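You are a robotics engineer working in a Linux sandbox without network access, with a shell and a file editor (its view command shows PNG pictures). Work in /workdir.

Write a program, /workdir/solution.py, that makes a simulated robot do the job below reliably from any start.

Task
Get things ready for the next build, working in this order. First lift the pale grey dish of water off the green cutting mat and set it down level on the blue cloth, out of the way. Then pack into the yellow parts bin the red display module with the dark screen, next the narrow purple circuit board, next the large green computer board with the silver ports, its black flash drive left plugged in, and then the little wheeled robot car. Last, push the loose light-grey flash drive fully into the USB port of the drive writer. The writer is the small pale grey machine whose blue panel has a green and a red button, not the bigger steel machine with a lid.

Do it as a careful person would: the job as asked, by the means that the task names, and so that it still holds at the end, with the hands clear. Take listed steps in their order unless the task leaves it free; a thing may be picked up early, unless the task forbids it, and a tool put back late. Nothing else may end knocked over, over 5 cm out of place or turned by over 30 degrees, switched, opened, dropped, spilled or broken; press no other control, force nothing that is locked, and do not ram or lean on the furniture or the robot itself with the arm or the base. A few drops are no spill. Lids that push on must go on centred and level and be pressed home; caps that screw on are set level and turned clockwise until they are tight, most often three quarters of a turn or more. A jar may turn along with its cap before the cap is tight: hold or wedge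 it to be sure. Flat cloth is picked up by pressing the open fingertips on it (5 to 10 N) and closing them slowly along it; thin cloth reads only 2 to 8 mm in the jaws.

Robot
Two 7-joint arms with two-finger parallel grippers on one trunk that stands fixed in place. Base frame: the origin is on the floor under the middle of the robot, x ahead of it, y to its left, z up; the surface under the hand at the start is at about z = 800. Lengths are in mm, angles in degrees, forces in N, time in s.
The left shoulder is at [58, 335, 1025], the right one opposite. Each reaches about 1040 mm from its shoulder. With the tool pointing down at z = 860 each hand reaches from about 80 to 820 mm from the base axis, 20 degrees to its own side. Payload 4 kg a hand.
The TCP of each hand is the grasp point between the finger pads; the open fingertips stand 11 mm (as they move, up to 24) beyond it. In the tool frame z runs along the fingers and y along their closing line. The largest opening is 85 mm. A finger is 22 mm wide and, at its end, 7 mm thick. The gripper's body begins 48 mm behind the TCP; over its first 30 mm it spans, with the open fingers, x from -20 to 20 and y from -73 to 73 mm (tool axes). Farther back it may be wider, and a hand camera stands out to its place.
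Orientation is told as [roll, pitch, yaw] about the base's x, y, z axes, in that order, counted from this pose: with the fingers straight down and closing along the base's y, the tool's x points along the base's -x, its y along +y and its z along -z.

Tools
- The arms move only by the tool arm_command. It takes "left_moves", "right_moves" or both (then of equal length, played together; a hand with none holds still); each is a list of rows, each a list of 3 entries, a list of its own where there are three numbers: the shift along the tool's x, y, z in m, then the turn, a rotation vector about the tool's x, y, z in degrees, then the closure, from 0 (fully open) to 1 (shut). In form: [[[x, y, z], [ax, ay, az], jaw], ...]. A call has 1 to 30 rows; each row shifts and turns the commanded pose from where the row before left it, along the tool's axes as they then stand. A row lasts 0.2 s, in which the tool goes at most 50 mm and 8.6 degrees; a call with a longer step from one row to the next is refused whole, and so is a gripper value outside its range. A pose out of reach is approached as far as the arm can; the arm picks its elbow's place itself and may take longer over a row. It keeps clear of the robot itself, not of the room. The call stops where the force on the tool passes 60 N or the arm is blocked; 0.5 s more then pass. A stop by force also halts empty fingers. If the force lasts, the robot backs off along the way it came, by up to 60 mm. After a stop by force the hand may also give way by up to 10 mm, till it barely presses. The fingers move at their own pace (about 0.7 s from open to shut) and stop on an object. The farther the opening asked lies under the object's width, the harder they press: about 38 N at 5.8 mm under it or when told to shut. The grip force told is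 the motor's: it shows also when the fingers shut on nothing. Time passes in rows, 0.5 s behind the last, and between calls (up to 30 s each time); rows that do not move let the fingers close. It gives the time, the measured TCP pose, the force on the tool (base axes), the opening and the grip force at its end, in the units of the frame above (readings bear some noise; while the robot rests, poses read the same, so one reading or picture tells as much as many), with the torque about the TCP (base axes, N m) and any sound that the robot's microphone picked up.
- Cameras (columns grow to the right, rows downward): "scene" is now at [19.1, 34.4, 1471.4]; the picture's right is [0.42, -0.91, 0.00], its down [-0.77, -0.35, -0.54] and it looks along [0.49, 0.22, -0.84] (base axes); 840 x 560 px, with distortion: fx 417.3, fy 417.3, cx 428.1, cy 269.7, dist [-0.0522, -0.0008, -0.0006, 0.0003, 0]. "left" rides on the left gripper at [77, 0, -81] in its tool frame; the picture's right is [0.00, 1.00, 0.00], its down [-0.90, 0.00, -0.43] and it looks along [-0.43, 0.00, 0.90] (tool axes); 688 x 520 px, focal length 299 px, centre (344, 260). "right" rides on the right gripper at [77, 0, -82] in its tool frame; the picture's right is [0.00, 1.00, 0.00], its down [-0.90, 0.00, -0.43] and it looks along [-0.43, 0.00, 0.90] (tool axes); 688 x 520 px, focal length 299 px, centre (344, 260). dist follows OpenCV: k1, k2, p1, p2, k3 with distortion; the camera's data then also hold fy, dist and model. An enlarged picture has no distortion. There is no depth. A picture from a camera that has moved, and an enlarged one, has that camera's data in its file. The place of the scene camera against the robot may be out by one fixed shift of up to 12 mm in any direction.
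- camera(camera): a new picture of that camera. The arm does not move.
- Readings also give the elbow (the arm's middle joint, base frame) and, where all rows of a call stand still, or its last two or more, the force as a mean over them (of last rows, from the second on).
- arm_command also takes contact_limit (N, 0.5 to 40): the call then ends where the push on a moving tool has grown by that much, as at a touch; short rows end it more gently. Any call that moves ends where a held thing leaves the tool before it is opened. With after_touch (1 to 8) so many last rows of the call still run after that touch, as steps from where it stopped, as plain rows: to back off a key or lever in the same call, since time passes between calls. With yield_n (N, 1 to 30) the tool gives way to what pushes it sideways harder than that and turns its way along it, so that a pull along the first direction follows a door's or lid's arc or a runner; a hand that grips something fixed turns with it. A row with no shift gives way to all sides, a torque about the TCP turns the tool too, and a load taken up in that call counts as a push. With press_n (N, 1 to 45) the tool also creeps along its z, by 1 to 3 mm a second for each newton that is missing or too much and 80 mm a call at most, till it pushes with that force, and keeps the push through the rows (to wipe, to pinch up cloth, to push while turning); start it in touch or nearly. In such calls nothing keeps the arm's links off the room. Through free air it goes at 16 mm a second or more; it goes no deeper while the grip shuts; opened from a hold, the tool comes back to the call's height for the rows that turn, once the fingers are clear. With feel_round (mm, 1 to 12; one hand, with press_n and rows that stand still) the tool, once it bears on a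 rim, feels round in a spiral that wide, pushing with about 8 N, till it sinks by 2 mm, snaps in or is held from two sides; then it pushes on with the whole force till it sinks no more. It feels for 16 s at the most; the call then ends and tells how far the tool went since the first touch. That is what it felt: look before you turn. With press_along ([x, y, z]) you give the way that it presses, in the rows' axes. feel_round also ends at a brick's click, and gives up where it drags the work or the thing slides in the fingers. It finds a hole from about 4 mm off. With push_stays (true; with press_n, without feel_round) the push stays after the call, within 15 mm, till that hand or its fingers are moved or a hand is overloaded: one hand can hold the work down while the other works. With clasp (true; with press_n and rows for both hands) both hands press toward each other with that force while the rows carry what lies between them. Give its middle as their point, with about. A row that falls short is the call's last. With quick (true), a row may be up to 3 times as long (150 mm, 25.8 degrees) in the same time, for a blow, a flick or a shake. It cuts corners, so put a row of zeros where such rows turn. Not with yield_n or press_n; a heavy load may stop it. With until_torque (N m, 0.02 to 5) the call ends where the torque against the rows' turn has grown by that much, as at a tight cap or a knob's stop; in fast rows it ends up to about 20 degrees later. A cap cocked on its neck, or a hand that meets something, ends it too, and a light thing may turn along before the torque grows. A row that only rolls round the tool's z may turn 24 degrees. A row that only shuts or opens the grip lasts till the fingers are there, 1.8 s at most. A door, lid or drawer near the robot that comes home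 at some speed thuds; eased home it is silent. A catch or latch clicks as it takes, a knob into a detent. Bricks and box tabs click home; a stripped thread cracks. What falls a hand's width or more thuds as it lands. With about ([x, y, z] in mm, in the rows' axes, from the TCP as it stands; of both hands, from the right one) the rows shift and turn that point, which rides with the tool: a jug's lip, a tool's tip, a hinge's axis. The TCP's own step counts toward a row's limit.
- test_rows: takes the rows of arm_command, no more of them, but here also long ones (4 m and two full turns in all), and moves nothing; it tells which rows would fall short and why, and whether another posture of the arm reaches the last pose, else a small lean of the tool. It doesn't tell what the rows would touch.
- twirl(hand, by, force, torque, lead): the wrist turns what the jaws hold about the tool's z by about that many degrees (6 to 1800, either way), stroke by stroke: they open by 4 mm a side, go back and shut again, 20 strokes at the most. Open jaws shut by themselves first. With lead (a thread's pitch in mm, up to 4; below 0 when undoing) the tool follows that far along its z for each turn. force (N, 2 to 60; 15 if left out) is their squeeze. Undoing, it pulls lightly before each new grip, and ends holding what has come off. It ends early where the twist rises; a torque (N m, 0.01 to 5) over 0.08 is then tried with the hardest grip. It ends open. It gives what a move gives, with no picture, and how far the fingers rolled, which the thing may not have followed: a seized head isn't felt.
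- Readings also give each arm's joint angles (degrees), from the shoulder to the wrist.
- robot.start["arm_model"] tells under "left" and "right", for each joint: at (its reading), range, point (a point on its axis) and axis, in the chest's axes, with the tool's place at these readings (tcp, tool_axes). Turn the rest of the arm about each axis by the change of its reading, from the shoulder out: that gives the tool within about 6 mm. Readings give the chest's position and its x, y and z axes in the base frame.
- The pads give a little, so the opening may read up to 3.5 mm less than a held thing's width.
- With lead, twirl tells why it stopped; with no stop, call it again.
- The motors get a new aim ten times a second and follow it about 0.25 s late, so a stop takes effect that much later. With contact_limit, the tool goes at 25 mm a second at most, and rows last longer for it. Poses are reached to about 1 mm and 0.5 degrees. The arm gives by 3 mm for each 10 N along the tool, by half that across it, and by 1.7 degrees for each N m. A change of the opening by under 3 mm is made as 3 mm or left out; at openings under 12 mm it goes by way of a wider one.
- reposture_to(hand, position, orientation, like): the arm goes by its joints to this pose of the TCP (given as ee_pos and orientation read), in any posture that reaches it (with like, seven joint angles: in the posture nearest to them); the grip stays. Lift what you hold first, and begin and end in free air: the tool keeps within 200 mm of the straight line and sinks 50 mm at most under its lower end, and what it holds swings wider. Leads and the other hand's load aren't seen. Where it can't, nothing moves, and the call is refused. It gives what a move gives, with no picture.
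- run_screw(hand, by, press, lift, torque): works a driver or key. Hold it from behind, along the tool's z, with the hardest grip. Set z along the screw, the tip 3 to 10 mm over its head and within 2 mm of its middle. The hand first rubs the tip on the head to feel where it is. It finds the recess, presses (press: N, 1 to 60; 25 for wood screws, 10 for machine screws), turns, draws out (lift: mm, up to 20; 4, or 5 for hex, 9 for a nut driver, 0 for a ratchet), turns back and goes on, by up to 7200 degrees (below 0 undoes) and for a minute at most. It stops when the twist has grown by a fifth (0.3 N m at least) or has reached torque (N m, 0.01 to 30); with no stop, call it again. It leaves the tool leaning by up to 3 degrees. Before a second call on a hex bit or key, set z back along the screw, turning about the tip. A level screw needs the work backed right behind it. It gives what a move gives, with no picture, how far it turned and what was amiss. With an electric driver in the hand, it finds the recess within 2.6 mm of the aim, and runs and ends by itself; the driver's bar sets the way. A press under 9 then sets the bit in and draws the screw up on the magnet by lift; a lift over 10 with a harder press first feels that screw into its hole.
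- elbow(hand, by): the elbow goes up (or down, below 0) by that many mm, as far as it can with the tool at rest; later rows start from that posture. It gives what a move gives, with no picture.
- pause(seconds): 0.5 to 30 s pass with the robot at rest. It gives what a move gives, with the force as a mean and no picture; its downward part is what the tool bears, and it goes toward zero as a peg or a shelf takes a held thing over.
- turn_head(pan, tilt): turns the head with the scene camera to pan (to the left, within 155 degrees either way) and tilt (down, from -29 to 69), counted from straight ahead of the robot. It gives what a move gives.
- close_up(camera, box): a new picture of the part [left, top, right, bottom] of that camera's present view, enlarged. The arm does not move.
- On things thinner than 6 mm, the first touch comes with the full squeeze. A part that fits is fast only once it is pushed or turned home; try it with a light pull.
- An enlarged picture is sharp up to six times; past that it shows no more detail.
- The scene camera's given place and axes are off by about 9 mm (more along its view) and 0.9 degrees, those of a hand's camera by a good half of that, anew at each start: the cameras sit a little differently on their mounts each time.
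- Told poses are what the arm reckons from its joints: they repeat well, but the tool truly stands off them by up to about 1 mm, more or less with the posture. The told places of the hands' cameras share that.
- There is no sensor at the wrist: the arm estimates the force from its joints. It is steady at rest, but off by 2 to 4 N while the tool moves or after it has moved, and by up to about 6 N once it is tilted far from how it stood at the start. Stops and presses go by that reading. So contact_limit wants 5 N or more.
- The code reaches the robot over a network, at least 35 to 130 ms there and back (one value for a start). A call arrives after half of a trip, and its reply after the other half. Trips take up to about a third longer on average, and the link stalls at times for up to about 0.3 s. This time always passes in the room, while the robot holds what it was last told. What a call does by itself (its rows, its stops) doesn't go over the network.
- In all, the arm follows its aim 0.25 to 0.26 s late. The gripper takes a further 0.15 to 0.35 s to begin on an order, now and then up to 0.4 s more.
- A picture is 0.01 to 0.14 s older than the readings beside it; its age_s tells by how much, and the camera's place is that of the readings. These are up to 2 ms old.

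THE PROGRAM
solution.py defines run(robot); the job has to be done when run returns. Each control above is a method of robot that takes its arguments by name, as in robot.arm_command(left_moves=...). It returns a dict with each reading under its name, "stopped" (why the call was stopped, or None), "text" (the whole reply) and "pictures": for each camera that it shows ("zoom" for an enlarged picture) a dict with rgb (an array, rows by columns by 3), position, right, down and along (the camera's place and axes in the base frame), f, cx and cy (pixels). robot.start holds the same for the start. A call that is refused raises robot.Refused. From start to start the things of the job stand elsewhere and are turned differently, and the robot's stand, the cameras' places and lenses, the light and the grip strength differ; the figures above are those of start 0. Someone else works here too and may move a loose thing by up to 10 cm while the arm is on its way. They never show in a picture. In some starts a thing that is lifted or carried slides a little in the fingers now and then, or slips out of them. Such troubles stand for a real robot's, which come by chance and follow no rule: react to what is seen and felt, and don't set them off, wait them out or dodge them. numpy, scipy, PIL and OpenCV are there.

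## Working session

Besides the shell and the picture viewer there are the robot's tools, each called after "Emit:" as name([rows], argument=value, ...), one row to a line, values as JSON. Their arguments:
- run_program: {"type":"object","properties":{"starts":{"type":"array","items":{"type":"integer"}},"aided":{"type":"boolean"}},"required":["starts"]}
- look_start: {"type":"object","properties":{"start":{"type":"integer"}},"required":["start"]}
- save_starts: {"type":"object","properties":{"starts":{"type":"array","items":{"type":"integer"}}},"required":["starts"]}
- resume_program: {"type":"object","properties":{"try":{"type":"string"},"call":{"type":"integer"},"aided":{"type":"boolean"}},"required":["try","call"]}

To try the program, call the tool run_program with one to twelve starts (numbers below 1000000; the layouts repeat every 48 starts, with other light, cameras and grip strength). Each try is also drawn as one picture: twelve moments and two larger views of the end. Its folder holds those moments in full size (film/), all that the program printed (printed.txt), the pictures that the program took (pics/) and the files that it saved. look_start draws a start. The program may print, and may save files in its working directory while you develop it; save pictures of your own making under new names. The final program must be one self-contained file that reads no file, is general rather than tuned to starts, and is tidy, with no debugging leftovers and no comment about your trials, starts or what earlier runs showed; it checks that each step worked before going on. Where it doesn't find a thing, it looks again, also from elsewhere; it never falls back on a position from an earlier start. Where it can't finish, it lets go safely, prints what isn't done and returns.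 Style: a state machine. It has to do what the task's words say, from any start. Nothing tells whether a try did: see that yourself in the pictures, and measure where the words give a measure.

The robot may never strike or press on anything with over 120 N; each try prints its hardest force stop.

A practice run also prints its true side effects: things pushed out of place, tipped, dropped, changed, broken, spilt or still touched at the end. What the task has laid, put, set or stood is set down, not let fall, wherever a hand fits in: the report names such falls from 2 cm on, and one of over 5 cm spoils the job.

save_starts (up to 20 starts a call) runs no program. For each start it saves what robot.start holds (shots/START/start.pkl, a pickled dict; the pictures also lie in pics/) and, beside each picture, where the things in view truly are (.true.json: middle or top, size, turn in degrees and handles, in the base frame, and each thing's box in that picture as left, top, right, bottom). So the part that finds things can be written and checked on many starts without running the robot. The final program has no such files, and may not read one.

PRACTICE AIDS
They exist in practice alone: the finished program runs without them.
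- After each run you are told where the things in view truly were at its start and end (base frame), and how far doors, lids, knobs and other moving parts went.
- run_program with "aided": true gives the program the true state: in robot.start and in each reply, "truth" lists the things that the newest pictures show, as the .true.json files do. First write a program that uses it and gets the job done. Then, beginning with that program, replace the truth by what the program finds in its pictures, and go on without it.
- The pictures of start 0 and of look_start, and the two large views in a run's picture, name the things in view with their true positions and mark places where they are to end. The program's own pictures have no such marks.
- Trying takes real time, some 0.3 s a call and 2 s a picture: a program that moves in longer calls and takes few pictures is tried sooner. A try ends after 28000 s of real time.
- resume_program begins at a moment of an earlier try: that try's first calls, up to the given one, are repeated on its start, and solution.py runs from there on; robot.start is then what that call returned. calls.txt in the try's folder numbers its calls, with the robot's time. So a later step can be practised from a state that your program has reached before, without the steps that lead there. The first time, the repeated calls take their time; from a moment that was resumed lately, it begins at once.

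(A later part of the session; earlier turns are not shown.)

```bash
cd /workdir; sed -n 286,345p src/h_job.py; cat src/g_hand.py
```

```text
            try:
                state = state()
            except (Trouble, ValueError, cv2.error) as trouble:
                print(f"{state.__name__}: {trouble}")
                self.troubles += 1
                state = None if state == self.give_up else self.recover

    # ------------------------------------------------------------ getting to know the bench

    def survey(self):
        things, head = self.things, self.scout.head
        for hand in self.hands:
            hand.pilot.park()
        self.link.call("turn_head", pan=(0, 8, -8)[self.troubles % 3], tilt=55)
        view = head.picture()
        for thing, turns in ((things.mat, 90), (things.bin, 180)):
            found = thing.shape.find(view, upright(560, 0, BENCH, 0), (380, 450), turns, play=(99, 99, 15, 1, 1, 99))
            if found.rating < 0.5 * thing.sure:
                raise Trouble(f"the {thing.name} is not to be seen")
            thing.pose = upright(*found.pose[:2, 3], BENCH, heading(found.pose))
        return self.calibrate

    def calibrate(self):
        mat, head = self.things.mat, self.scout.head
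        frame = upright(*apply(mat.pose, (-74, 0, 5)), 0)
        overview = head.close_up(patch(frame[:3, 3], 190))
        for hand in self.hands:
            hand.arm.camera.correction, head.correction = calibrate(hand.tour(frame[:3, 3]), overview, frame)
            hand.pilot.park()
        mat.pose = levelled(mat.shape.find(head.picture(), mat.pose, 40, turns=6, play=SLIDING).pose)
        return self.take_stock

    def take_stock(self):
        """Find every thing; the search for each begins in the part of the bench where such a thing is kept."""
        things = self.things
        self.scout.mark_goal(things.bin)
        self.scout.mark_goal(things.cloth, apply(things.mat.pose, (-280, 280, 0)))
        for thing, hint in ((things.writer, (250, -70)), (things.dish, (-50, 110)), (things.car, (0, 110)),
                            (things.display, (0, -30)), (things.purple, (0, -30)), (things.green, (0, -30)),
                            (things.drive, (50, -260))):
            self.scout.require(thing, apply(things.mat.pose, (*hint, 0)))
        self.prepared = True
        return self.plan

    # ------------------------------------------------------------ moving one thing

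    def plan(self):
        """Choose hand and grip, if possible not at a place where the fingers have failed before."""
        place = self.thing.settled
        options = self.planner.picks(self.thing, place)
        if not options:
            self.forget()
            raise Trouble(f"no hand can get at the {self.thing.name}")
        _, self.hand, self.hold = min(options, key=lambda option: sum(
            distance(place @ option[2].pose, fumble) < 8 for fumble in self.fumbles))
        self.planner.other(self.hand).pilot.park()
        if self.hand.pilot.wound_up:
            self.hand.pilot.unwind()
        self.hand.arm.set_width(self.hold.opening)
        return self.approach


# ---------------------------------------------------------------- looking and handling

def patch(centre, half):
    """Corners of a square patch of the bench, with room for what stands on it."""
    return np.array([(centre[0] + x, centre[1] + y, BENCH + z) for x in (-half, half) for y in (-half, half) for z in (0, 60)])


class Hand:
    """An arm with its pilot, and what it holds."""

    HOVER, LOW = 70.0, 28.0
    CALIBRATION = [(0, 20, 0, 300, 0, 0), (0, 20, 0, 400, -40, 110), (-80, 20, 0, 260, -20, 0),
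                   (-80, 35, -50, 330, 0, 0), (0, 40, 0, 300, 30, -60), (80, 30, 40, 280, 0, 30),
                   (80, 15, 0, 360, -60, 0), (0, 8, 0, 230, -20, 0)]

    def __init__(self, link, side, room):
        self.arm = Arm(link, side)
        self.pilot = Pilot(self.arm, room)
        self.room = room
        room.arms.append(self.arm)
        self.held = self.grip = self.refuge = None

    def tour(self, centre):
        """Pictures of one spot from many sides and distances."""
        arm, views = self.arm, []
        for yaw, lean, toward, span, dx, dy in self.CALIBRATION:
            axes = tool_axes(180 + arm.sign * yaw, lean, arm.sign * toward)
            target = arm.facing(centre + [dx, arm.sign * dy, 0], axes, span)
            if self.pilot.comfort(target):
                self.pilot.go(target)
                views.append(arm.camera.picture())
        if len(views) < 5:
            raise Trouble(f"the {arm.side} hand cannot look round the mat")
        return views

    def blocks(self):
        return hand_blocks(self.arm.width, self.arm.pose)

    def look(self, points):
        view = self.arm.camera.close_up(points)
        view.screens = self.blocks()[:8]
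        return view

    def look_past_load(self, points):
        view = self.look(points)
        view.screens += self.held.blocks(self.load_pose)
        return view

    def lookout(self, centre, span, lean, aside=0.0, roll=0.0):
        """A tool pose from which the camera faces a point, along the line from the shoulder or turned aside from it."""
        toward = aside + np.degrees(np.arctan2(*(centre - self.arm.chain.shoulder)[1::-1]))
        return self.arm.facing(centre, tool_axes(180 + toward + roll, lean, toward), span)

    def look_from_above(self, points, span):
        """Go where the camera has these points in view, as steeply as reach allows; None where it cannot."""
        centre = (points.min(axis=0) + points.max(axis=0)) / 2
        for extra, lean in itertools.product((0, 80), (25, 15, 35, 45, 55, 0)):
            target = self.lookout(centre, span + extra, lean)
            if self.pilot.comfort(target, width=85) > 0.2:
                self.arm.set_width(85)
                self.pilot.go(target)
                return self.look(points)
        return None

    def look_at_load(self, holder, beside=np.zeros((0, 3))):
        """Go where the camera sees the other hand's load from the side, and the points beside it; None where it cannot."""
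        place, writer = holder.load_pose, self.room.things.writer
        screens = holder.blocks() + [Block(writer.pose, (-65, 65), (4, 74), (0, 77))]
        points = np.vstack([apply(place, holder.held.points), beside])
        centre, options = (points.min(axis=0) + points.max(axis=0)) / 2, []
        for stand in itertools.product((220, 290, 360), range(10, 86, 15), range(-100, 101, 20), (0, 90, 180, 270)):
            target = self.lookout(centre, *stand)
            eye = apply(target, self.arm.camera.mount[:3, 3])
            sight = unit(eye - centre)
            sideways, broadside = abs(sight @ holder.arm.pose[:3, 1]), abs(sight @ place[:3, 2])
            if sideways > 0.5 and broadside > 0.3 and sight[2] > 0.33 and self.arm.chain.slack(target) > 20:
                seen = 1 - np.any([block.crossed(eye, points) for block in screens], axis=0).mean()
                effort = stand[0] / 900 + angle(pose(axes=tool_axes(180)), target) / 500
                options.append((2 * seen + sideways + min(broadside, 0.5) - effort, target))
        targets = (target for _, target in sorted(options, key=lambda option: -option[0]) if self.pilot.comfort(target, 20) > 0.4)
        if not any(self.pilot.travel(target) for target in itertools.islice(targets, 5)):
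            return None
        view = self.look(centre + 1.2 * (points - centre) + 14 * unit(points - centre))
        view.screens += screens
        return view

    # ------------------------------------------------------------ holding

    @property
    def load_pose(self):
        return self.arm.pose @ inverse(self.grip.pose)

    @property
    def loaded(self):
        return self.held is not None and self.arm.width > max(0.5 * self.grip.width, self.grip.width - 8)

    @property
    def pinch(self):
        return self.arm.pose @ pose((0, 0, fingertip(self.arm.width) - 5))

    def take_hold(self, thing, hold, place=None):
        """Note what the fingers hold; with its measured place, the grip is corrected to suit."""
        self.held, self.grip = thing, hold if place is None else hold._replace(pose=inverse(place) @ self.arm.pose)
        self.pilot.load = apply(inverse(self.grip.pose), thing.points[::3])
        self.pilot.spillable = thing is self.room.things.dish

    def close_on(self, hold):
        """Shut the fingers; tells whether they found the grip's width between them, and opens them again if not."""
        found = max(-5, -hold.width / 2) < self.arm.set_width(0) - hold.width < 3
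        if not found:
            self.arm.set_width(hold.opening)
        return found

    def let_go(self):
        self.held.pose = self.load_pose
        self.arm.set_width(self.grip.release)
        self.held = self.grip = None
        self.pilot.load, self.pilot.spillable = np.zeros((0, 3)), False

    def feel_hold(self):
        if not self.loaded:
            raise Trouble(f"the {self.held.name} has left the fingers")

    def check_hold(self):
        """Measure with the hand's own camera how the thing sits in the fingers; it may have swung between the pads."""
        self.feel_hold()
        thing, expected, pinch = self.held, self.load_pose, self.pinch
        view = self.look(thing.surroundings(expected, 12))
        best = None
        for swing in (0, 12, -12, 25, -25, 40, -40):
            frame = nudged(pinch, (0, 0, 0, 0, swing, 0)) @ inverse(pinch) @ expected
            found = thing.shape.find(view, frame, 12, turns=6, play=(20, 3, 8, 3, 12, 3), pivot=pinch)
            if best is None or found.rating > 1.2 * best.rating:
                best = found
            if best.rating > thing.sure:
                break
        if best.rating < 0.6 * thing.sure:
            raise Trouble(f"the {thing.name} is not made out in the fingers")
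        self.take_hold(thing, self.grip, best.pose)

    def check_hold_in(self, view):
        """Measure in a view from the side how the thing sits in the fingers; tells whether it was made out."""
        thing, expected, play = self.held, self.load_pose, (20, 0.1, 20, 0.3, 60, 0.3)
        fits = [thing.shape.polish([view], expected, play, self.pinch)]
        if fits[0].rating < 0.8 * thing.sure:
            side = np.sign(apply(inverse(self.arm.pose), view.pose[:3, 3])[1])
            frame = square_to(expected[:3, 3], side * self.arm.pose[:3, 1])
            fits.append(thing.shape.find(view, frame, 22, 60, inverse(frame) @ expected, play, self.pinch))
        between_pads = apply(self.pinch, [(x, 0, z) for x in range(-9, 10, 3) for z in range(-30, 4, 3)])
        fits = [fit for fit in fits if fit.rating > 0.6 * thing.sure and gap(thing.blocks(fit.pose), between_pads) < 0]
        if fits:
            self.take_hold(thing, self.grip, most_likely(fits).pose)
        return bool(fits)

    # ------------------------------------------------------------ short moves

    def creep(self, target, slow=12.0):
        """Move to the target, slowly over the last stretch, or until a touch; tells how many mm are left."""
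        arm = self.arm
        length = distance(arm.pose, target)
        near = shifted(target, (arm.pose[:3, 3] - target[:3, 3]) * min(1.0, slow / max(length, 1e-6)))
        arm.follow((blend(arm.pose, near, 5, 1) if length > slow else []) + blend(near, target, 1.5, 1), contact_limit=6)
        return distance(arm.pose, target)

    def retreat(self, offset, step=15):
        """Move straight by an offset, slowly at first."""
        start = self.arm.pose
        near = shifted(start, offset * min(1.0, 12 / np.linalg.norm(offset)))
        self.arm.follow(blend(start, near, 4, 1) + blend(near, shifted(start, offset), step, 1))

    def withdraw(self):
        """Rise out of the bin or the clutter, then wait out of the head camera's way."""
        if self.held and not self.loaded:
            self.let_go()
        body, blocks = apply(self.arm.pose, self.pilot.body()), self.room.obstacles(closely=self.pilot.spillable)
        height = next((h for h in range(0, 200, 20) if gap(blocks, body + h * UP) > 5), 0)
        if height:
            self.retreat(height * UP)
        if self.held:
            self.pilot.go(self.refuge, 12, 2)
        else:
            self.pilot.park()
```

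```bash
cd /workdir; cat src/d_sight.py src/e_shapes.py
```

```text
# ---------------------------------------------------------------- finding known shapes in pictures

# How far a fit may shift a thing along x, y, z and turn it about them.
SLIDING = (99, 99, 0.2, 0.1, 0.1, 99)
STANDING = (99, 99, 3, 1, 1, 99)
LYING = (99, 99, 8, 5, 5, 99)

Fit = collections.namedtuple("Fit", "pose rating delta normal")


def most_likely(fits):
    return max(fits, key=lambda fit: fit.rating)


class Face:
    """A level, rounded rectangle of one colour, as the top of a part that stands on the thing."""

    def __init__(self, xs, ys, z, colour, radius=0.0, corners=None, edges=True):
        self.z, self.colour, self.edges = z, colour, edges
        if corners is None:
            arc = np.radians(np.linspace(0, 90, 6 if radius else 1))
            pivots = [(xs[1] - radius, ys[1] - radius), (xs[0] + radius, ys[1] - radius),
                      (xs[0] + radius, ys[0] + radius), (xs[1] - radius, ys[0] + radius)]
            corners = [(x + radius * np.cos(a), y + radius * np.sin(a))
                       for k, (x, y) in enumerate(pivots) for a in arc + k * np.pi / 2]
        self.corners = np.array(corners, float)

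    def border(self, spacing):
        """Evenly spaced points round the face, and the border's direction at each."""
        loop = np.vstack([self.corners, self.corners[:1]])
        run = np.r_[0, np.cumsum(np.linalg.norm(np.diff(loop, axis=0), axis=1))]
        count = max(8, int(run[-1] / spacing))
        marks = (np.arange(count) + 0.5) * run[-1] / count
        behind, points, ahead = (np.column_stack([np.interp(marks + d, run, loop[:, 0]),
                                                  np.interp(marks + d, run, loop[:, 1]), np.full(count, self.z)])
                                 for d in (-0.05, 0, 0.05))
        return points, unit(ahead - behind)


def disc(x, y, radius, z, colour):
    return Face((x - radius, x + radius), (y - radius, y + radius), z, colour, radius)


def sample(image, pixels):
    pixels = np.ascontiguousarray(pixels, np.float32).reshape(len(pixels), -1, 2)
    return cv2.remap(image, pixels[..., 0], pixels[..., 1], cv2.INTER_LINEAR, borderMode=cv2.BORDER_REPLICATE)


def tones(rgb):
    """Colour values on a scale on which an edge counts alike in light and in shade."""
    return 40 * np.log(np.asarray(rgb, np.float32) + 30)


def colour_gaps(found, expected):
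    """By how much colours differ in tint, and in brightness."""
    off = np.log(found + 12.0) - np.log(expected + 12.0)
    light = off.mean(axis=-1)
    return np.linalg.norm(off - light[..., None], axis=-1), light


def edge_field(image):
    """Edge directions as doubled-angle vectors, of length near one wherever there is a clear edge."""
    smooth = cv2.GaussianBlur(tones(image), (0, 0), 0.9)
    gx, gy = (cv2.Sobel(smooth, -1, *order, scale=1 / 8) for order in ((1, 0), (0, 1)))
    xx, yy, xy = (gx * gx).sum(axis=2), (gy * gy).sum(axis=2), (gx * gy).sum(axis=2)
    return np.dstack([xx - yy, 2 * xy]) / (xx + yy + 9)[..., None]


class Shape:
    """How a thing looks from above: faces in its own frame, whose origin is the middle of its underside."""

    least_shown = 0.2

    def __init__(self, faces, grain, slope=0.0, lines=()):
        self.grain, self.slope = grain, slope
        self.radius = max(np.linalg.norm(face.corners, axis=1).max() for face in faces)
        size = int(4 * self.radius) + 9
        self.owner = np.full((size, size), -1, np.int32)
        for k, face in enumerate(faces):
            cv2.fillPoly(self.owner, [np.round(16 * (2 * face.corners + size // 2)).astype(np.int32)], k, shift=4)
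        self.tops = np.array([face.z for face in faces] + [-99.0])
        borders = [face.border(1.5 * grain) for face in faces if face.edges]
        for start, end in np.array(lines, float).reshape(-1, 2, 3):
            points = np.linspace(start, end, int(np.linalg.norm(end - start) / grain / 1.5) + 2)
            borders.append((points, np.tile(unit(end - start), (len(points), 1))))
        self.points, self.tangents = (self.tilted(np.vstack(part)) for part in zip(*borders))
        ticks = np.arange(-self.radius, self.radius, 2.3 * grain)
        grid = np.array(list(itertools.product(ticks, ticks)))
        owners = self.owner_at(grid)
        inside = np.array([k >= 0 and faces[k].colour is not None for k in owners])
        self.spots = self.tilted(np.column_stack([grid, self.tops[owners]])[inside])
        self.colours = np.array([faces[k].colour for k in owners[inside]], float)
        self.weights = np.bincount(owners[inside])[owners[inside]] ** -0.6

    def tilted(self, points):
        return points + self.slope * points[:, :1] * UP

    def owner_at(self, points):
        size = len(self.owner)
        cells = np.clip(np.round(2 * points[..., :2] + size // 2).astype(int), 0, size - 1)
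        return self.owner[cells[..., 1], cells[..., 0]]

    def exposed(self, points, eye):
        """Which points no higher part of the thing hides from an eye in the thing's frame."""
        way = points[:, None] + unit(eye - points)[:, None] * np.geomspace(2, 120, 14)[:, None]
        return np.all(self.tops[self.owner_at(way)] + self.slope * way[..., 0] < way[..., 2] + 0.3, axis=1)

    def shown(self, points, view, place):
        return self.exposed(points, apply(inverse(place), view.pose[:3, 3])) & view.shows(apply(place, points))

    def likeness(self, view, place):
        """From 0 to 1, how well the colours in the picture suit the thing at this pose."""
        seen = self.shown(self.spots, view, place)
        if seen.sum() < 0.5 * self.least_shown * len(seen):
            return 0.0
        found = sample(view.rgb, view.project(apply(place, self.spots[seen])))[:, 0]
        tint, light = colour_gaps(found, self.colours[seen])
        light -= np.clip(np.median(light), -0.6, 0.5)
        return np.average(np.exp(-(tint / 0.3) ** 2 - (light / 0.7) ** 2), weights=self.weights[seen])

    def stencil(self, place, eye, level, size):
        """The thing's edges as an eye sees them against a level plane, for matching with an edge field."""
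        seen = self.exposed(self.points, apply(inverse(place), eye))
        ends = apply(place, [self.points[seen], self.points[seen] + 0.1 * self.tangents[seen]])
        ends = ends + (level - ends[..., 2:]) * (eye - ends) / (eye[2] - ends[..., 2:])
        along = unit(ends[1] - ends[0])
        cells = np.clip(np.round(ends[0] / self.grain).astype(int) + size, 0, 2 * size)
        stencil = np.zeros((2 * size + 1, 2 * size + 1, 2), np.float32)
        np.add.at(stencil, (cells[:, 1], cells[:, 0]),
                  np.column_stack([along[:, 1] ** 2 - along[:, 0] ** 2, -2 * along[:, 0] * along[:, 1]]))
        return stencil / int(seen.sum())

    def guesses(self, view, frame, half, turns, rest, count=40):
        """Poses on the plane of a frame at which the picture's edges run like the thing's, the likeliest first."""
        margin, level = self.radius + 20 * self.grain, np.median(apply(rest, self.points)[:, 2])
        half = self.grain * np.ceil((np.broadcast_to(half, 2) + margin) / self.grain)
        flat, inside = view.flatten(frame @ pose((0, 0, level)), half, 1 / self.grain)
        field = edge_field(flat) * cv2.erode(inside.astype(np.uint8), np.ones((5, 5), np.uint8))[..., None]
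        size, eye = int(margin / self.grain) - 1, apply(inverse(frame), view.pose[:3, 3])
        step = np.degrees(1.8 * self.grain / self.radius)
        best, best_yaw = -1.0, 0.0
        for yaw in np.linspace(-turns, turns, int(2 * turns / step) + 2):
            score = cv2.matchTemplate(field, self.stencil(upright(0, 0, 0, yaw) @ rest, eye, level, size), cv2.TM_CCORR)
            best, best_yaw = np.maximum(score, best), np.where(score > best, yaw, best_yaw)
        rows, columns = np.nonzero(best == cv2.dilate(best, np.ones((5, 5), np.uint8)))
        found = []
        for k in np.argsort(-best[rows, columns])[:count]:
            x, y = (np.array([columns[k], rows[k]]) + size) * self.grain - half
            for flip in (0, 180) if turns == 180 else (0,):
                place = frame @ upright(x, y, 0, best_yaw[rows[k], columns[k]] + flip) @ rest
                found.append((best[rows[k], columns[k]] * self.likeness(view, place), place))
        return [place for _, place in sorted(found, key=lambda pair: -pair[0])]

    def edges_near(self, view, place, reach):
        """For the thing's visible border points: the nearest clear edge across each, in pixels."""
        seen = self.shown(self.points, view, place)
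        points = apply(place, self.points[seen])
        pixels = view.project(points)
        along = unit(view.project(points + 0.1 * self.tangents[seen] @ place[:3, :3].T) - pixels)
        across = along[:, ::-1] * [1, -1]
        scale = view.focal[0] / distance(view.pose, place)
        reach = max(1.5, reach * scale)
        offsets = np.linspace(-reach, reach, 25)
        width = max(0.7, 0.12 * self.grain * scale, reach / 8)
        profiles = [sum(sample(view.tones, (pixels + side * along)[:, None] + (offsets + d)[:, None] * across[:, None])
                        for side in np.array([-0.5, 0, 0.5]) * self.grain * scale) / 3 for d in (width, -width)]
        strength = np.linalg.norm(profiles[0] - profiles[1], axis=2)
        peaks = (strength[:, 1:-1] >= strength[:, :-2]) & (strength[:, 1:-1] > strength[:, 2:])
        pick = 1 + np.argmax(peaks * strength[:, 1:-1] * np.exp(-(offsets[1:-1] / reach) ** 2), axis=1)
        before, top, after = (strength[np.arange(len(pick)), pick + d] for d in (-1, 0, 1))
        offset = offsets[pick] + (reach / 24) * np.clip((after - before) / (2 * top - before - after + 1e-6), -1, 1)
        weight = peaks.any(axis=1) * top ** 2 / (top ** 2 + 25)
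        return self.points[seen], pixels + offset[:, None] * across, across / scale, weight, offset / scale

    def fit(self, views, place, play, pivot, delta=np.zeros(6)):
        """The pose nearby that suits the edges best; `play` is how far it may shift and turn in the pivot's axes."""
        mount, firmness = inverse(pivot) @ place, np.diag(1 / np.square(play))
        for reach in self.grain * np.array([2.5, 1.5, 1.0, 0.7]):
            found = [(view, *self.edges_near(view, nudged(pivot, delta) @ mount, reach)) for view in views
                     if self.shown(self.points, view, nudged(pivot, delta) @ mount).sum() > 8]
            for _ in range(3):
                normal, pull = firmness, firmness @ delta
                places = [nudged(pivot, delta + d) @ mount for d in np.vstack([np.zeros(6), 0.01 * np.eye(6)])]
                for view, points, pixels, across, weight, _ in found:
                    misses = np.array([((view.project(apply(p, points)) - pixels) * across).sum(axis=1) for p in places])
                    slopes = (misses[1:] - misses[0]) / 0.01
                    pulls = slopes * weight / (1 + (misses[0] / (0.35 * reach)) ** 2) / self.grain ** 2
                    normal, pull = normal + pulls @ slopes.T, pull + pulls @ misses[0]
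                delta = delta - np.linalg.solve(normal, pull)
        place = nudged(pivot, delta) @ mount
        return Fit(place, self.rating(views[0], place), delta, normal)

    def polish(self, views, place, play, pivot):
        """Fit, and fit again from both sides along the directions that the pictures pin down least."""
        best = self.fit(views, place, play, pivot)
        for _ in range(4):
            strengths, ways = np.linalg.eigh(best.normal)
            hops = [side * way * min(12 / np.sqrt(strength), 8) for strength, way in zip(strengths[:3], ways.T)
                    for side in (1, -1)]
            other = most_likely(self.fit(views, place, play, pivot, best.delta + hop) for hop in hops)
            if other.rating < best.rating + 0.015:
                break
            best = other
        return best

    def rating(self, view, place):
        """From 0 to 1, how well the colours, and the edges of either direction, bear the pose out."""
        if self.shown(self.points, view, place).sum() < self.least_shown * len(self.points):
            return 0.0
        _, _, across, weight, offset = self.edges_near(view, place, 1.5 * self.grain)
        blur = np.hypot(0.5 * self.grain, 0.7 * distance(view.pose, place) / view.focal[0])
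        across, met = unit(across), weight * np.exp(-(offset / blur) ** 2)
        found, expected = (np.linalg.det((across.T * share) @ across) for share in (met, 1.0))
        return np.sqrt(max(found, 0) / (expected + 5) * self.likeness(view, place))

    def find(self, view, frame, half, turns=180, rest=np.eye(4), play=STANDING, pivot=None):
        """The best fit within `half` of the frame's origin, for the thing lying on the frame's plane as `rest` says."""
        starts = [(place, play, place @ inverse(rest) if pivot is None else pivot)
                  for place in [frame @ rest, *self.guesses(view, frame, half, turns, rest)[:4]]]
        start = max(starts, key=lambda start: self.fit([view], *start).rating)
        return (self.fit if play is SLIDING else self.polish)([view], *start)


class Slab(Shape):
    """A flat thing with two like faces, which may be seen from any side; `rims` are the faces whose sides show."""

    least_shown = 0.1

    def __init__(self, rims, faces, grain, thickness, lines):
        super().__init__(rims + faces, grain)
        self.middle = thickness / 2
        mirror = pose((0, 0, thickness), np.diag([1.0, 1.0, -1.0]))
        across = [np.linspace((x, y, mirror[2, 3] - z), (x, y, z), 5) for x, y, z in lines]
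        self.points = np.vstack([self.points, apply(mirror, self.points), *across])
        self.tangents = np.vstack([self.tangents, self.tangents, np.tile(UP, (5 * len(lines), 1))])
        self.spots = np.vstack([self.spots, apply(mirror, self.spots)])
        self.colours, self.weights = np.vstack([self.colours] * 2), np.tile(self.weights, 2)
        for face in rims:
            points = face.border(2 * grain)[0] * [1, 1, 0] + self.middle * UP
            self.spots = np.vstack([self.spots, points])
            self.colours = np.vstack([self.colours, np.tile(face.colour, (len(points), 1))])
            self.weights = np.r_[self.weights, np.full(len(points), len(points) ** -0.6)]

    def exposed(self, points, eye):
        way = points[:, None] + unit(eye - points)[:, None] * np.geomspace(1.2, 50, 14)[:, None]
        return np.all(np.abs(way[..., 2] - self.middle) > self.tops[self.owner_at(way)] - self.middle - 0.3, axis=1)


# ---------------------------------------------------------------- how the things of the job look

SILVER, WHITE, BLACK = (165, 168, 165), (200, 208, 205), (50, 54, 54)

MAT = Shape([Face((-150, 150), (-225, 225), 3, (35, 80, 80), 8)], grain=4.0)

CLOTH = Shape([Face((-110, 110), (-109, 109), 2, (58, 80, 100))], grain=6.0)

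DISH = Shape([Face((-42, 42), (-61.5, 61.5), 1, None, 13),
              Face((-42.7, 42.7), (-62.3, 62.3), 32, (165, 180, 190), 13),
              Face((-40.2, 40.2), (-59.8, 59.8), 31.9, (125, 138, 143), 10.5)], grain=1.5)

DISPLAY = Shape([Face((-43, 43), (-25, 25), 5.6, (170, 65, 80), 1),
                 Face((-36.3, 32.8), (-25, 25), 8.7, WHITE),
                 Face((-34.8, 26.2), (-22.5, 22.5), 8.7, (50, 66, 75)),
                 Face((26.2, 30), (-22.5, 22.5), 8.7, (62, 105, 200))], grain=1.0, slope=0.105)

PURPLE_BOARD = Shape([Face(None, None, 10, (68, 70, 95), corners=[(-31.4, -14.2), (26.8, -14.2), (32.9, -8.5),
                                                                  (32.9, 8.5), (26.8, 14.2), (-31.4, 14.2)]),
                      Face((8, 22.8), (-8, 8), 12.2, SILVER, 2),
                      Face((-32.7, -25), (-9.6, -1.2), 13.1, SILVER),
                      Face((-31.3, -25.1), (1.5, 9.4), 14.6, WHITE),
                      Face((28.8, 31.3), (-3.2, 5.4), 11.2, (85, 115, 145)),
                      Face((-10.8, 0.8), (-6.8, 4.6), 10, None)], grain=0.8)

GREEN_BOARD = Shape([Face((-46.2, 40.6), (-28.4, 28.4), 2, (50, 90, 74), 3),
                     Face((-22.6, -8.2), (-2.9, 11.4), 6.6, SILVER),
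                     Face((-4, 6), (-5.1, 12.9), 3, (71, 82, 85)),
                     Face((-20.2, -6.2), (-29.9, -20), 7.1, (120, 122, 115)),
                     Face((-38.6, -30.6), (-29.9, -22.1), 5.1, (120, 122, 115)),
                     Face((-39, 12.3), (22.7, 27.7), 6, BLACK, edges=False),
                     disc(-33.7, 15, 6.1, 5.1, SILVER),
                     Face((26.4, 43.8), (-24.5, -10.5), 17.5, SILVER),
                     Face((25.8, 43.5), (-6.1, 7.9), 17.8, SILVER),
                     Face((22, 43.5), (10.6, 26.6), 16, SILVER),
                     Face((43.6, 77.3), (-7.6, 9.7), 16.8, (69, 75, 78), 5)], grain=1.0)

CAR = Shape([Face((-2.1, 51.5), (-28, 40), 19, (185, 205, 218), 2),
             Face((29, 48.8), (-8.1, 14.2), 29, (190, 75, 80)),
             *(Face((43, 52.5), ys, 28.5, (95, 140, 105)) for ys in ((-17.6, -8), (15.7, 25.2))),
             *(Face((-33.6, -21.5), ys, 21.6, WHITE) for ys in ((-50, -20.5), (21, 51))),
             *(Face((-46.5, -8.5), ys, 22, BLACK, edges=False) for ys in ((-62.5, -52.5), (52.5, 62.5))),
             *(disc(48.4, y, 4.4, 14.5, SILVER) for y in (-53.5, 54.7))], grain=1.3)

DRIVE_SIDE = [(11, 7), (9, 7.7), (4, 8.2), (-4, 8.5), (-12, 8.5), (-16, 7.9), (-18.5, 7), (-20.7, 5.3), (-22.3, 3), (-22.9, 1)]

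DRIVE = Slab([Face(None, None, 5.6, (42, 42, 44), corners=DRIVE_SIDE + [(x, -y) for x, y in DRIVE_SIDE[::-1]]),
              Face((11, 23), (-6, 6), 5.75, (125, 120, 108))],
             [Face((-16.4, 11), (-7.35, 7.35), 5.7, (138, 135, 133), 2.2),
              Face((-14.9, 9.4), (-5.8, 5.8), 7, (138, 135, 133), 1.5, edges=False),
              disc(-19.4, 0, 2.7, 5.6, None)],
             grain=0.7, thickness=7, lines=[(x, s * y, 5.6) for x, y in ((23, 6), (11, 7)) for s in (1, -1)])

PORT = Shape([Face((-10.1, 10.1), (-6.1, 6.1), 0, SILVER, 2.3), Face((-6.3, 6.3), (-2.5, 2.5), 0, (45, 47, 47))], grain=0.5)

WRITER = Shape([Face((-65, 65), (-74, 74), 3, None, 6),
                Face((-65, 65), (-74, 10), 29.5, SILVER, 6),
                Face((-61.1, 61.1), (-69.5, 2.9), 31, (59, 91, 130), 4),
                Face((-0.2, 16.2), (-36.3, -22.7), 35, (67, 149, 97), 3),
                Face((31.8, 48.4), (-36.3, -22.7), 35, (176, 78, 63), 3),
                Face((-45.3, -25.1), (-36.7, -24.5), 43, (140, 142, 140), 2.3),
                Face((-41.5, -28.9), (-33.1, -28.1), 43, (35, 37, 37)),
                Face((-64.5, 64.5), (4, 74), 78, WHITE)], grain=2.0)

BIN = Shape([Face((-72, 72), (-70, 114), 124, (140, 114, 40), edges=False)], grain=2.0, lines=[
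    *([(x, -113, 125), (x, 113, 125)] for x in (-75, 75)),
    [(-70, 117.5, 125), (70, 117.5, 125)],
    [(-62, -117.3, 65), (62, -117.3, 65)],
    *([(s * 63, -117.5, 125), end] for s in (-1, 1) for end in ((s * 71, -117.5, 125), (s * 63, -117.3, 65)))])
```

```bash
cd /workdir; cat src/f_things.py src/c_space.py
```

```text
# ---------------------------------------------------------------- the things and the room

FLOOR, RIM = 4.0, 125.0
PORT_ON_WRITER, PORT_SURE = pose((-35.6, -30.4, 43)), 0.35
DRIVE_AXIS = pose((0, 0, 3.5))
DRIVE_RESTS = [pose((0, 0, height), turn((roll, 0, 0))) @ inverse(DRIVE_AXIS)
               for roll, height in ((0, 3.5), (90, 8.5), (180, 3.5), (270, 8.5))]

Grip = collections.namedtuple("Grip", "pose width opening release")
Spot = collections.namedtuple("Spot", "pose room height")


def grip(x, y, lowest, width, opening, yaw, tilt=0, rest=np.eye(4)):
    """A hold from above on a thing that lies as `rest` says; tilt raises the camera's side of the hand."""
    axes = turn((0, 0, yaw)) @ turn((0, tilt, 0)) @ FINGERS_DOWN
    tip = np.array([x, y, lowest + 11 * abs(np.sin(np.radians(tilt)))])
    return Grip(inverse(rest) @ pose(tip - fingertip(width) * axes[:, 2], axes), width, opening, opening)


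def drive_grip(x, lean, roll):
    """A hold of the drive in mid air; lean is the angle between the fingers and the way the plug points."""
    width = 7 if roll % 180 else 17
    axes = turn((roll, 0, 0)) @ turn((0, lean - 90, 0)) @ FINGERS_DOWN
    return Grip(DRIVE_AXIS @ pose((x, 0, 0) - (fingertip(width) - 6) * axes[:, 2], axes), width, width + 16, width + 8)


PLUG_END_GRIPS = [drive_grip(13, 90, roll) for roll in (0, 180)]
TAIL_GRIPS = [drive_grip(x, lean, roll) for x, lean in ((-15, 65), (-15, 55), (-15, 72), (-15, 45), (-18, 51), (-15, 30))
              for roll in (0, 180, 90, 270)]


class Thing:
    """Something to be found: its look, its bulk, the ways to hold it, where it goes and its last known pose."""

    def __init__(self, name, shape, solids=(), grips=(), goal=None, berths=(), sure=0.4, rests=(np.eye(4),)):
        self.name, self.shape, self.solids, self.grips = name, shape, solids, grips
        self.goal, self.berths, self.sure, self.rests = goal, berths, sure, rests
        self.points = outline(self.blocks(np.eye(4)), 8) if solids else shape.points
        self.pose = None

    @property
    def rest(self):
        """The way of lying that is nearest to the pose."""
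        return max(self.rests, key=lambda rest: (self.pose @ inverse(rest))[2, 2])

    @property
    def stance(self):
        """The frame that the thing lies on, without a tilt that is too slight to be told from none."""
        frame = self.pose @ inverse(self.rest)
        return levelled(frame) if slant(frame) < 4 else frame

    @property
    def settled(self):
        return self.stance @ self.rest

    @property
    def tops(self):
        """Points on the upper side, for judging how near a finger may come."""
        return apply(self.pose, np.vstack([self.shape.points, self.shape.spots]))

    def accept(self, fit, share=1.0):
        """Take a fit's pose for the thing's if it is rated well enough; tells whether it is."""
        if fit.rating > share * self.sure:
            self.pose = fit.pose
        return fit.rating > share * self.sure

    def blocks(self, place):
        return [Block(place, *bounds) for bounds in self.solids]

    def surroundings(self, place, margin=20):
        return apply(place, self.points * (1 + margin / self.shape.radius))


def bin_walls(place):
    """The bin's walls as blocks; the rear one is as thick as its ledge."""
    front = place @ pose((0, -110.5, FLOOR), turn((2.2, 0, 0)))
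    walls = [Block(place, (-75, 75), (104, 118), (0, RIM)), Block(front, (-75, 75), (-6, 0), (0, 62))]
    for s in (-1, 1):
        side = place @ pose((s * 68, 0, FLOOR), turn((0, s * 2.2, 0)))
        walls += [Block(side, (0, s * 7), (-118, 118), (0, RIM - FLOOR)),
                  Block(front, (s * 63, s * 75), (-6, 0), (0, RIM - FLOOR))]
    return walls


def make_things():
    """A berth is (place along the bin, roll of the hand away from the nearer end wall)."""
    cloth = Thing("blue cloth", CLOTH)
    box = Thing("parts bin", BIN, [((-76, 76), (-118, 118), (0, RIM + 1))], sure=0.3)
    writer = Thing("drive writer", WRITER, [((-65, 65), (-74, 74), (0, 35)), ((-65, 65), (3, 74), (0, 78)),
                                            ((-46, -25), (-37, -24), (0, 43))], sure=0.38)
    dish = Thing("dish of water", DISH, [((-43, 43), (-62.5, 62.5), (0, 32))],
                 [grip(s * 41.5, 0, 9, 2.5, 24, yaw) for s in (-1, 1) for yaw in (90, -90)], cloth)
    display = Thing("display module", DISPLAY, [((-43, 43), (-25, 25), (0, 12.5))],
                    [grip(x, 1, 2, 50, 56, yaw, tilt) for x in (0, 12, 24, 26, 28, 30, 32, 34) for yaw in (0, 180)
                     for tilt in (14, 22)], box, berths=[(57, 18)])
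    purple = Thing("purple circuit board", PURPLE_BOARD,
                   [((-33, 27), (-14.2, 14.2), (0, 14.6)), ((27, 33), (-11, 11), (0, 11))],
                   [grip(x, 0, 2.5, 28.4, 37, yaw, tilt) for x in (-10, 0, 10) for yaw in (0, 180)
                    for tilt in (14, 22)], box, berths=[(-81, -24)])
    green = Thing("green computer board", GREEN_BOARD,
                  [((-46.2, 40.6), (-28.4, 28.4), (0, 2)), ((-44, 22), (-30, 27.7), (0, 11)),
                   ((22, 44), (-24.5, 26.6), (0, 18)), ((44, 78), (-8, 10), (9, 18))],
                  [grip(34, 1, 4, 51, 62, yaw, tilt) for yaw in (0, 180) for tilt in (14, 22)], box, berths=[(-16, 0)])
    car = Thing("robot car", CAR, [((-66, 66), (-50, 50), (8, 14)), ((10, 57), (-62.5, 62.5), (0, 14)),
                                   ((-46.5, -8.5), (-62.5, 62.5), (0, 38)), ((-2, 52), (-28, 40), (14, 30))],
                [grip(x, 6, 14.5, 68, 78, yaw, tilt) for x in (12, 22) for yaw in (0, 180) for tilt in (6, 12)],
                box, berths=[(16, 0), (16, 4), (16, -4)], sure=0.3)
    drive = Thing("flash drive", DRIVE, [((-23, 11), (-8.5, 8.5), (0, 7)), ((11, 23), (-6, 6), (1.2, 5.8))],
                  [grip(x, 0, 0.5, width, width + 16, yaw, tilt, rest) for rest, width in zip(DRIVE_RESTS, (17, 7, 17, 7))
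                   for x in (13, -11) for yaw, tilt in ((0, 0), (0, -10), (0, -20), (0, -30), (180, 0), (180, 30))],
                  writer, sure=0.42, rests=DRIVE_RESTS)
    return types.SimpleNamespace(mat=Thing("cutting mat", MAT, sure=0.25), cloth=cloth, bin=box, writer=writer, dish=dish,
                                 display=display, purple=purple, green=green, car=car, drive=drive)


class Room:
    """What the arms keep clear of. The bench's fixed furniture is placed by the cutting mat."""

    def __init__(self, things):
        self.things = things
        self.arms = []

    def furniture(self):
        mat = self.things.mat.pose
        if mat is None:
            return [Block(np.eye(4), (100, 1200), (-1200, 1200), (0, BENCH + 150))]
        return [Block(mat, (111, 111), (56, 56), (418, 600), rounding=48),
                Block(mat, (165, 600), (-1000, 1000), (490, 600)),
                Block(mat, (300, 600), (86, 1000), (0, 500)),
                Block(mat, (175, 600), (-1000, -230), (0, 190)),
                Block(mat, (170, 600), (190, 1000), (0, 190)),
                Block(mat, (-130, 600), (330, 1000), (0, 130)),
                Block(mat, (-40, 600), (-1000, -320), (0, 56))]

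    def clutter(self, closely):
        """What lies about: one slab over the whole bench or, taken closely, over the cluttered parts of it."""
        slab = Block(np.eye(4), (100, 1200), (-1200, 1200), (0, BENCH + (3 if closely else 45)))
        if not closely:
            return [slab]
        mat, car = self.things.mat.pose, self.things.car
        return [slab, Block(mat, (-150, 600), (265, 1000), (0, 28)), Block(mat, (-125, 600), (-150, 55), (0, 28)),
                Block(mat, (-170, 600), (-1000, -150), (0, 45)), *car.blocks(car.pose)]

    def obstacles(self, arm=None, closely=False):
        """Furniture, clutter, bin and writer; for an arm, also the other arm."""
        blocks = self.furniture() + self.clutter(closely)
        for thing in (self.things.bin, self.things.writer):
            if thing.pose is not None:
                blocks += thing.blocks(thing.pose)
        return blocks + [block for other in self.arms if arm and other is not arm for block in other.bulk()]

# ---------------------------------------------------------------- free space

class Block:
    """A box given by its bounds in a frame; `rounding` widens it like a cylinder about its z."""

    def __init__(self, frame, xs, ys, zs, rounding=0.0):
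        bounds = np.sort([xs, ys, zs], axis=1)
        self.pose = frame @ pose(bounds.mean(axis=1))
        self.half = np.diff(bounds, axis=1)[:, 0] / 2
        self.rounding = rounding

    def gaps(self, points):
        """Signed distances of points from the block."""
        out = np.abs(apply(inverse(self.pose), points)) - self.half
        level = np.linalg.norm(np.maximum(out[..., :2], 0), axis=-1) + np.minimum(out[..., :2].max(axis=-1), 0)
        level, tall = level - self.rounding, out[..., 2]
        return np.hypot(np.maximum(level, 0), np.maximum(tall, 0)) + np.minimum(np.maximum(level, tall), 0)

    def crossed(self, origin, points):
        """Which of the straight lines from the origin to the points pass through the block."""
        start = apply(inverse(self.pose), origin)
        way = apply(inverse(self.pose), points) - start
        half = self.half + [self.rounding + 1, self.rounding + 1, 1]
        bounds = np.sort([(side * half - start) / np.where(way == 0, 1e-9, way) for side in (-1, 1)], axis=0)
        return np.maximum(bounds[0].max(axis=1), 0) < np.minimum(bounds[1].min(axis=1), 1)

    def outline(self, spacing):
        """Points along the block's edges."""
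        if self.rounding:
            around = np.linspace(0, 2 * np.pi, 16, endpoint=False)
            heights = np.linspace(-self.half[2], self.half[2], int(self.half[2] / spacing) + 2)
            return apply(self.pose, [(self.rounding * np.cos(a), self.rounding * np.sin(a), z)
                                     for a in around for z in heights])
        points = []
        for axis in range(3):
            ticks = [(-h, h) for h in self.half]
            ticks[axis] = np.linspace(-self.half[axis], self.half[axis], int(2 * self.half[axis] / spacing) + 2)
            points.extend(itertools.product(*ticks))
        return apply(self.pose, np.unique(points, axis=0))


def fingertip(width):
    """How far the fingertips stand beyond the TCP at an opening."""
    return float(np.interp(width, [0, 17, 34, 59, 72, 85], [24, 23.8, 22.7, 18.8, 15.5, 11]))


def hand_blocks(width, frame=np.eye(4)):
    """The gripper with its cameras, at an opening; the two pads come first."""
    tip, inner = fingertip(width), width / 2
    blocks = [Block(frame, (-11, 11), (s * inner, s * (inner + 7)), (tip - 38, tip)) for s in (1, -1)]
    for s in (1, -1):
        low, high = np.array([s * (inner + 24), tip - 55]), np.array([s * (56 + 0.05 * width), -64 - 0.32 * width])
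        link = frame @ pose((0, *low), turn((np.degrees(np.arctan2(low[0] - high[0], high[1] - low[1])), 0, 0)))
        blocks += [Block(frame, (-9, 9), (s * (inner + 7), s * (inner + 13)), (tip - 46, tip - 6)),
                   Block(frame, (-19, 19), (s * inner, s * (inner + 22)), (tip - 75, tip - 44)),
                   Block(link, (-14, 14), (-6, 6), (-6, np.linalg.norm(high - low) + 6))]
    camera = frame @ pose((77, 0, -84), turn((0, -25.5, 0)))
    return blocks + [Block(frame, (-20, 20), (-42, 42), (-105, -50)),
                     Block(frame, (-53, -30), (-15, 15), (-122, -83)),
                     Block(camera, (-13, 13), (-14, 14), (-29, -4)),
                     Block(frame, (37, 70), (-6, 6), (-128, -103)),
                     Block(frame, (30, 78), (-48, 48), (-168, -136)),
                     Block(frame, (0, 0), (0, 0), (-250, -100), rounding=38)]


def outline(blocks, spacing):
    return np.vstack([block.outline(spacing) for block in blocks])


def gap(blocks, points):
    return min((block.gaps(points).min() for block in blocks), default=np.inf)


class Pilot:
    """Takes one arm from pose to pose by routes that were checked against the room."""

    TRUNK = [Block(np.eye(4), (-300, 90), (-210, 210), (0, 1150)), Block(np.eye(4), (-300, 90), (-150, 150), (0, 1650))]
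    DETOURS = [(0, 0), (0, 50), (60, 30), (60, 100), (0, 130), (130, 0), (130, 60), (130, 160), (220, 0), (220, 100), (220, 180)]

    def __init__(self, arm, room):
        self.arm, self.room = arm, room
        self.load = np.zeros((0, 3))
        self.spillable = False
        self.dead_ends = []

    def body(self, width=None):
        """Points on the hand with its load, or on the bare hand at another opening."""
        if width:
            return outline(hand_blocks(width), 25)
        return np.vstack([self.body(self.arm.width + 1), self.load])

    def clearance(self, joints, body, blocks):
        """The least gap to these blocks; near the trunk, where the arm keeps its links clear by itself, it is only narrow."""
        tool, points, _ = self.arm.chain.forward(joints)
        links = np.vstack([np.linspace(points[3], points[5], 8), np.linspace(points[5], points[6], 4)[1:-1]])
        return min(gap(blocks + self.TRUNK, apply(tool, body)), gap(blocks, links) - LINK_RADIUS,
                   max(gap(self.TRUNK, links) - LINK_RADIUS, 6))

    def rehearse(self, joints, poses):
        """The joints at each of these poses in turn, as far as the arm can follow them."""
        chain = self.arm.chain
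        least = min(-3.0, chain.leeway(joints) - 1)
        for target in poses:
            joints = chain.track(joints, target, 3)
            tool = chain.forward(joints)[0]
            if distance(tool, target) > 4 or angle(tool, target) > 2 or chain.leeway(joints) < least:
                return
            yield joints

    def stage(self, axes):
        """A pose with these axes in the open, in front of the arm's shoulder."""
        wrist = np.array([330.0, self.arm.sign * 300, 1100 - 260 * min(axes[2, 2], 0)])
        return pose(wrist + self.arm.chain.hand_length * axes[:, 2], axes)

    def detours(self, start, goal):
        """Pairs of poses over the start and the goal, ever higher and nearer to the shoulder; with water, the low ones first."""
        yield start, goal
        top = max(start[2, 3], goal[2, 3])
        for back, rise in sorted(self.DETOURS, key=lambda detour: detour[1] * self.spillable):
            yield [shifted(p, (top + rise - p[2, 3]) * UP + back * np.clip(p[0, 3] / 300 - 1, 0, 1)
                           * unit((self.arm.chain.shoulder - p[:3, 3]) * [1, 1, 0])) for p in (start, goal)]

    def routes(self, start, goal, postures):
        """Lists of waypoints, the plainest first; the middle part is straight in space or in the joints, and
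        water goes round the clutter rather than over it."""
        if self.spillable and distance(start, goal) > 60:
            for share in (0.6, 1.0):
                yield [start, shifted(start, share * (goal[:3, 3] - start[:3, 3]) * [1, 0, 0]), goal]
        for over in self.detours(start, goal):
            yield [start, *over, goal]
            if angle(start, goal) > 30:
                ends = [[q, *self.rehearse(q, blend(p, o, 40, 8))][-1] for q, p, o in zip(postures, (start, goal), over)]
                swing = [self.arm.chain.forward(q)[0] for q in np.linspace(*ends, 8)[1:-1]]
                yield [start, over[0], *swing, over[1], goal]
        for rise in (40, 120):
            yield [start, shifted(start, rise * UP), self.stage(start[:3, :3]), self.stage(goal[:3, :3]),
                   shifted(goal, rise * UP), goal]

    def route(self, goal, step, step_deg):
        """Row poses of the plainest roomy way to the goal, or else of the least narrow one; None where there is none."""
        joints, final = self.arm.joints, self.arm.chain.posture(goal)
        if final is None:
            return None
        body, blocks = self.body(), self.room.obstacles(self.arm, self.spillable)
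        at_ends = min(self.clearance(q, body, blocks) for q in (joints, final)) - 2
        best, widest = None, min(4, at_ends - 3)
        for waypoints in self.routes(self.arm.pose, goal, (joints, final)):
            poses = [p for a, b in zip(waypoints, waypoints[1:]) if a is not b for p in blend(a, b, step, step_deg)]
            rooms = list(itertools.takewhile(lambda room: room > widest,
                                             (self.clearance(q, body, blocks) for q in self.rehearse(joints, poses))))
            if len(rooms) == len(poses):
                best, widest = poses, min(rooms)
                if widest >= min(18, at_ends):
                    break
        return best

    def travel(self, goal, step=40, step_deg=8):
        """Follow a clear route to the goal; tells whether there was one."""
        way = self.route(goal, step, step_deg)
        stopped = way and self.arm.follow(way)
        if stopped:
            raise Trouble(f"the {self.arm.side} arm was stopped on its way: {stopped}")
        return way is not None

    def unwind(self):
        """Go into the open and there, by the joints, into the arm's plainest posture."""
        arm = self.arm
        if not any(self.travel(self.stage(turn((0, 0, yaw)) @ arm.pose[:3, :3])) for yaw in (0, 45, -45, 90, -90)):
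            raise Trouble(f"the {arm.side} arm finds no way into the open")
        home = self.stage(tool_axes(180))
        if arm.reposture(home, arm.chain.posture(home)):
            raise Trouble(f"the {arm.side} arm cannot change its posture")

    def go(self, goal, step=40, step_deg=8):
        arm, unwound = self.arm, self.spillable
        for _ in range(4):
            if self.travel(goal, step, step_deg):
                if distance(arm.pose, goal) < 4 and angle(arm.pose, goal) < 2:
                    return
            elif not unwound:
                self.unwind()
                unwound = True
            else:
                break
        self.dead_ends.append(goal)
        raise Trouble(f"the {arm.side} arm finds no clear way")

    def comfort(self, target, margin=12, width=None, alone=False):
        """How far from its limits the arm stands at a pose, from 0 (it cannot) to 1; alone, the other arm is ignored."""
        chain = self.arm.chain
        joints = chain.posture(target)
        if (joints is None or any(distance(target, end) < 15 and angle(target, end) < 8 for end in self.dead_ends)
                or self.clearance(joints, self.body(width), self.room.obstacles(None if alone else self.arm)) < margin):
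            return 0.0
        return min(chain.slack(target) / 50, chain.leeway(joints) / 15, 1.0)

    @property
    def wound_up(self):
        plain = self.arm.chain.posture(self.arm.pose)
        return plain is not None and np.abs(self.arm.joints - plain).max() > 70

    def park(self):
        """Wait beside the head camera's view, in a plain posture."""
        arm = self.arm
        place = pose((270, arm.sign * 540, 1090), tool_axes(180))
        if distance(arm.pose, place) > 5 or angle(arm.pose, place) > 3:
            self.go(place)
        if self.wound_up:
            arm.reposture(place, arm.chain.posture(place))
```

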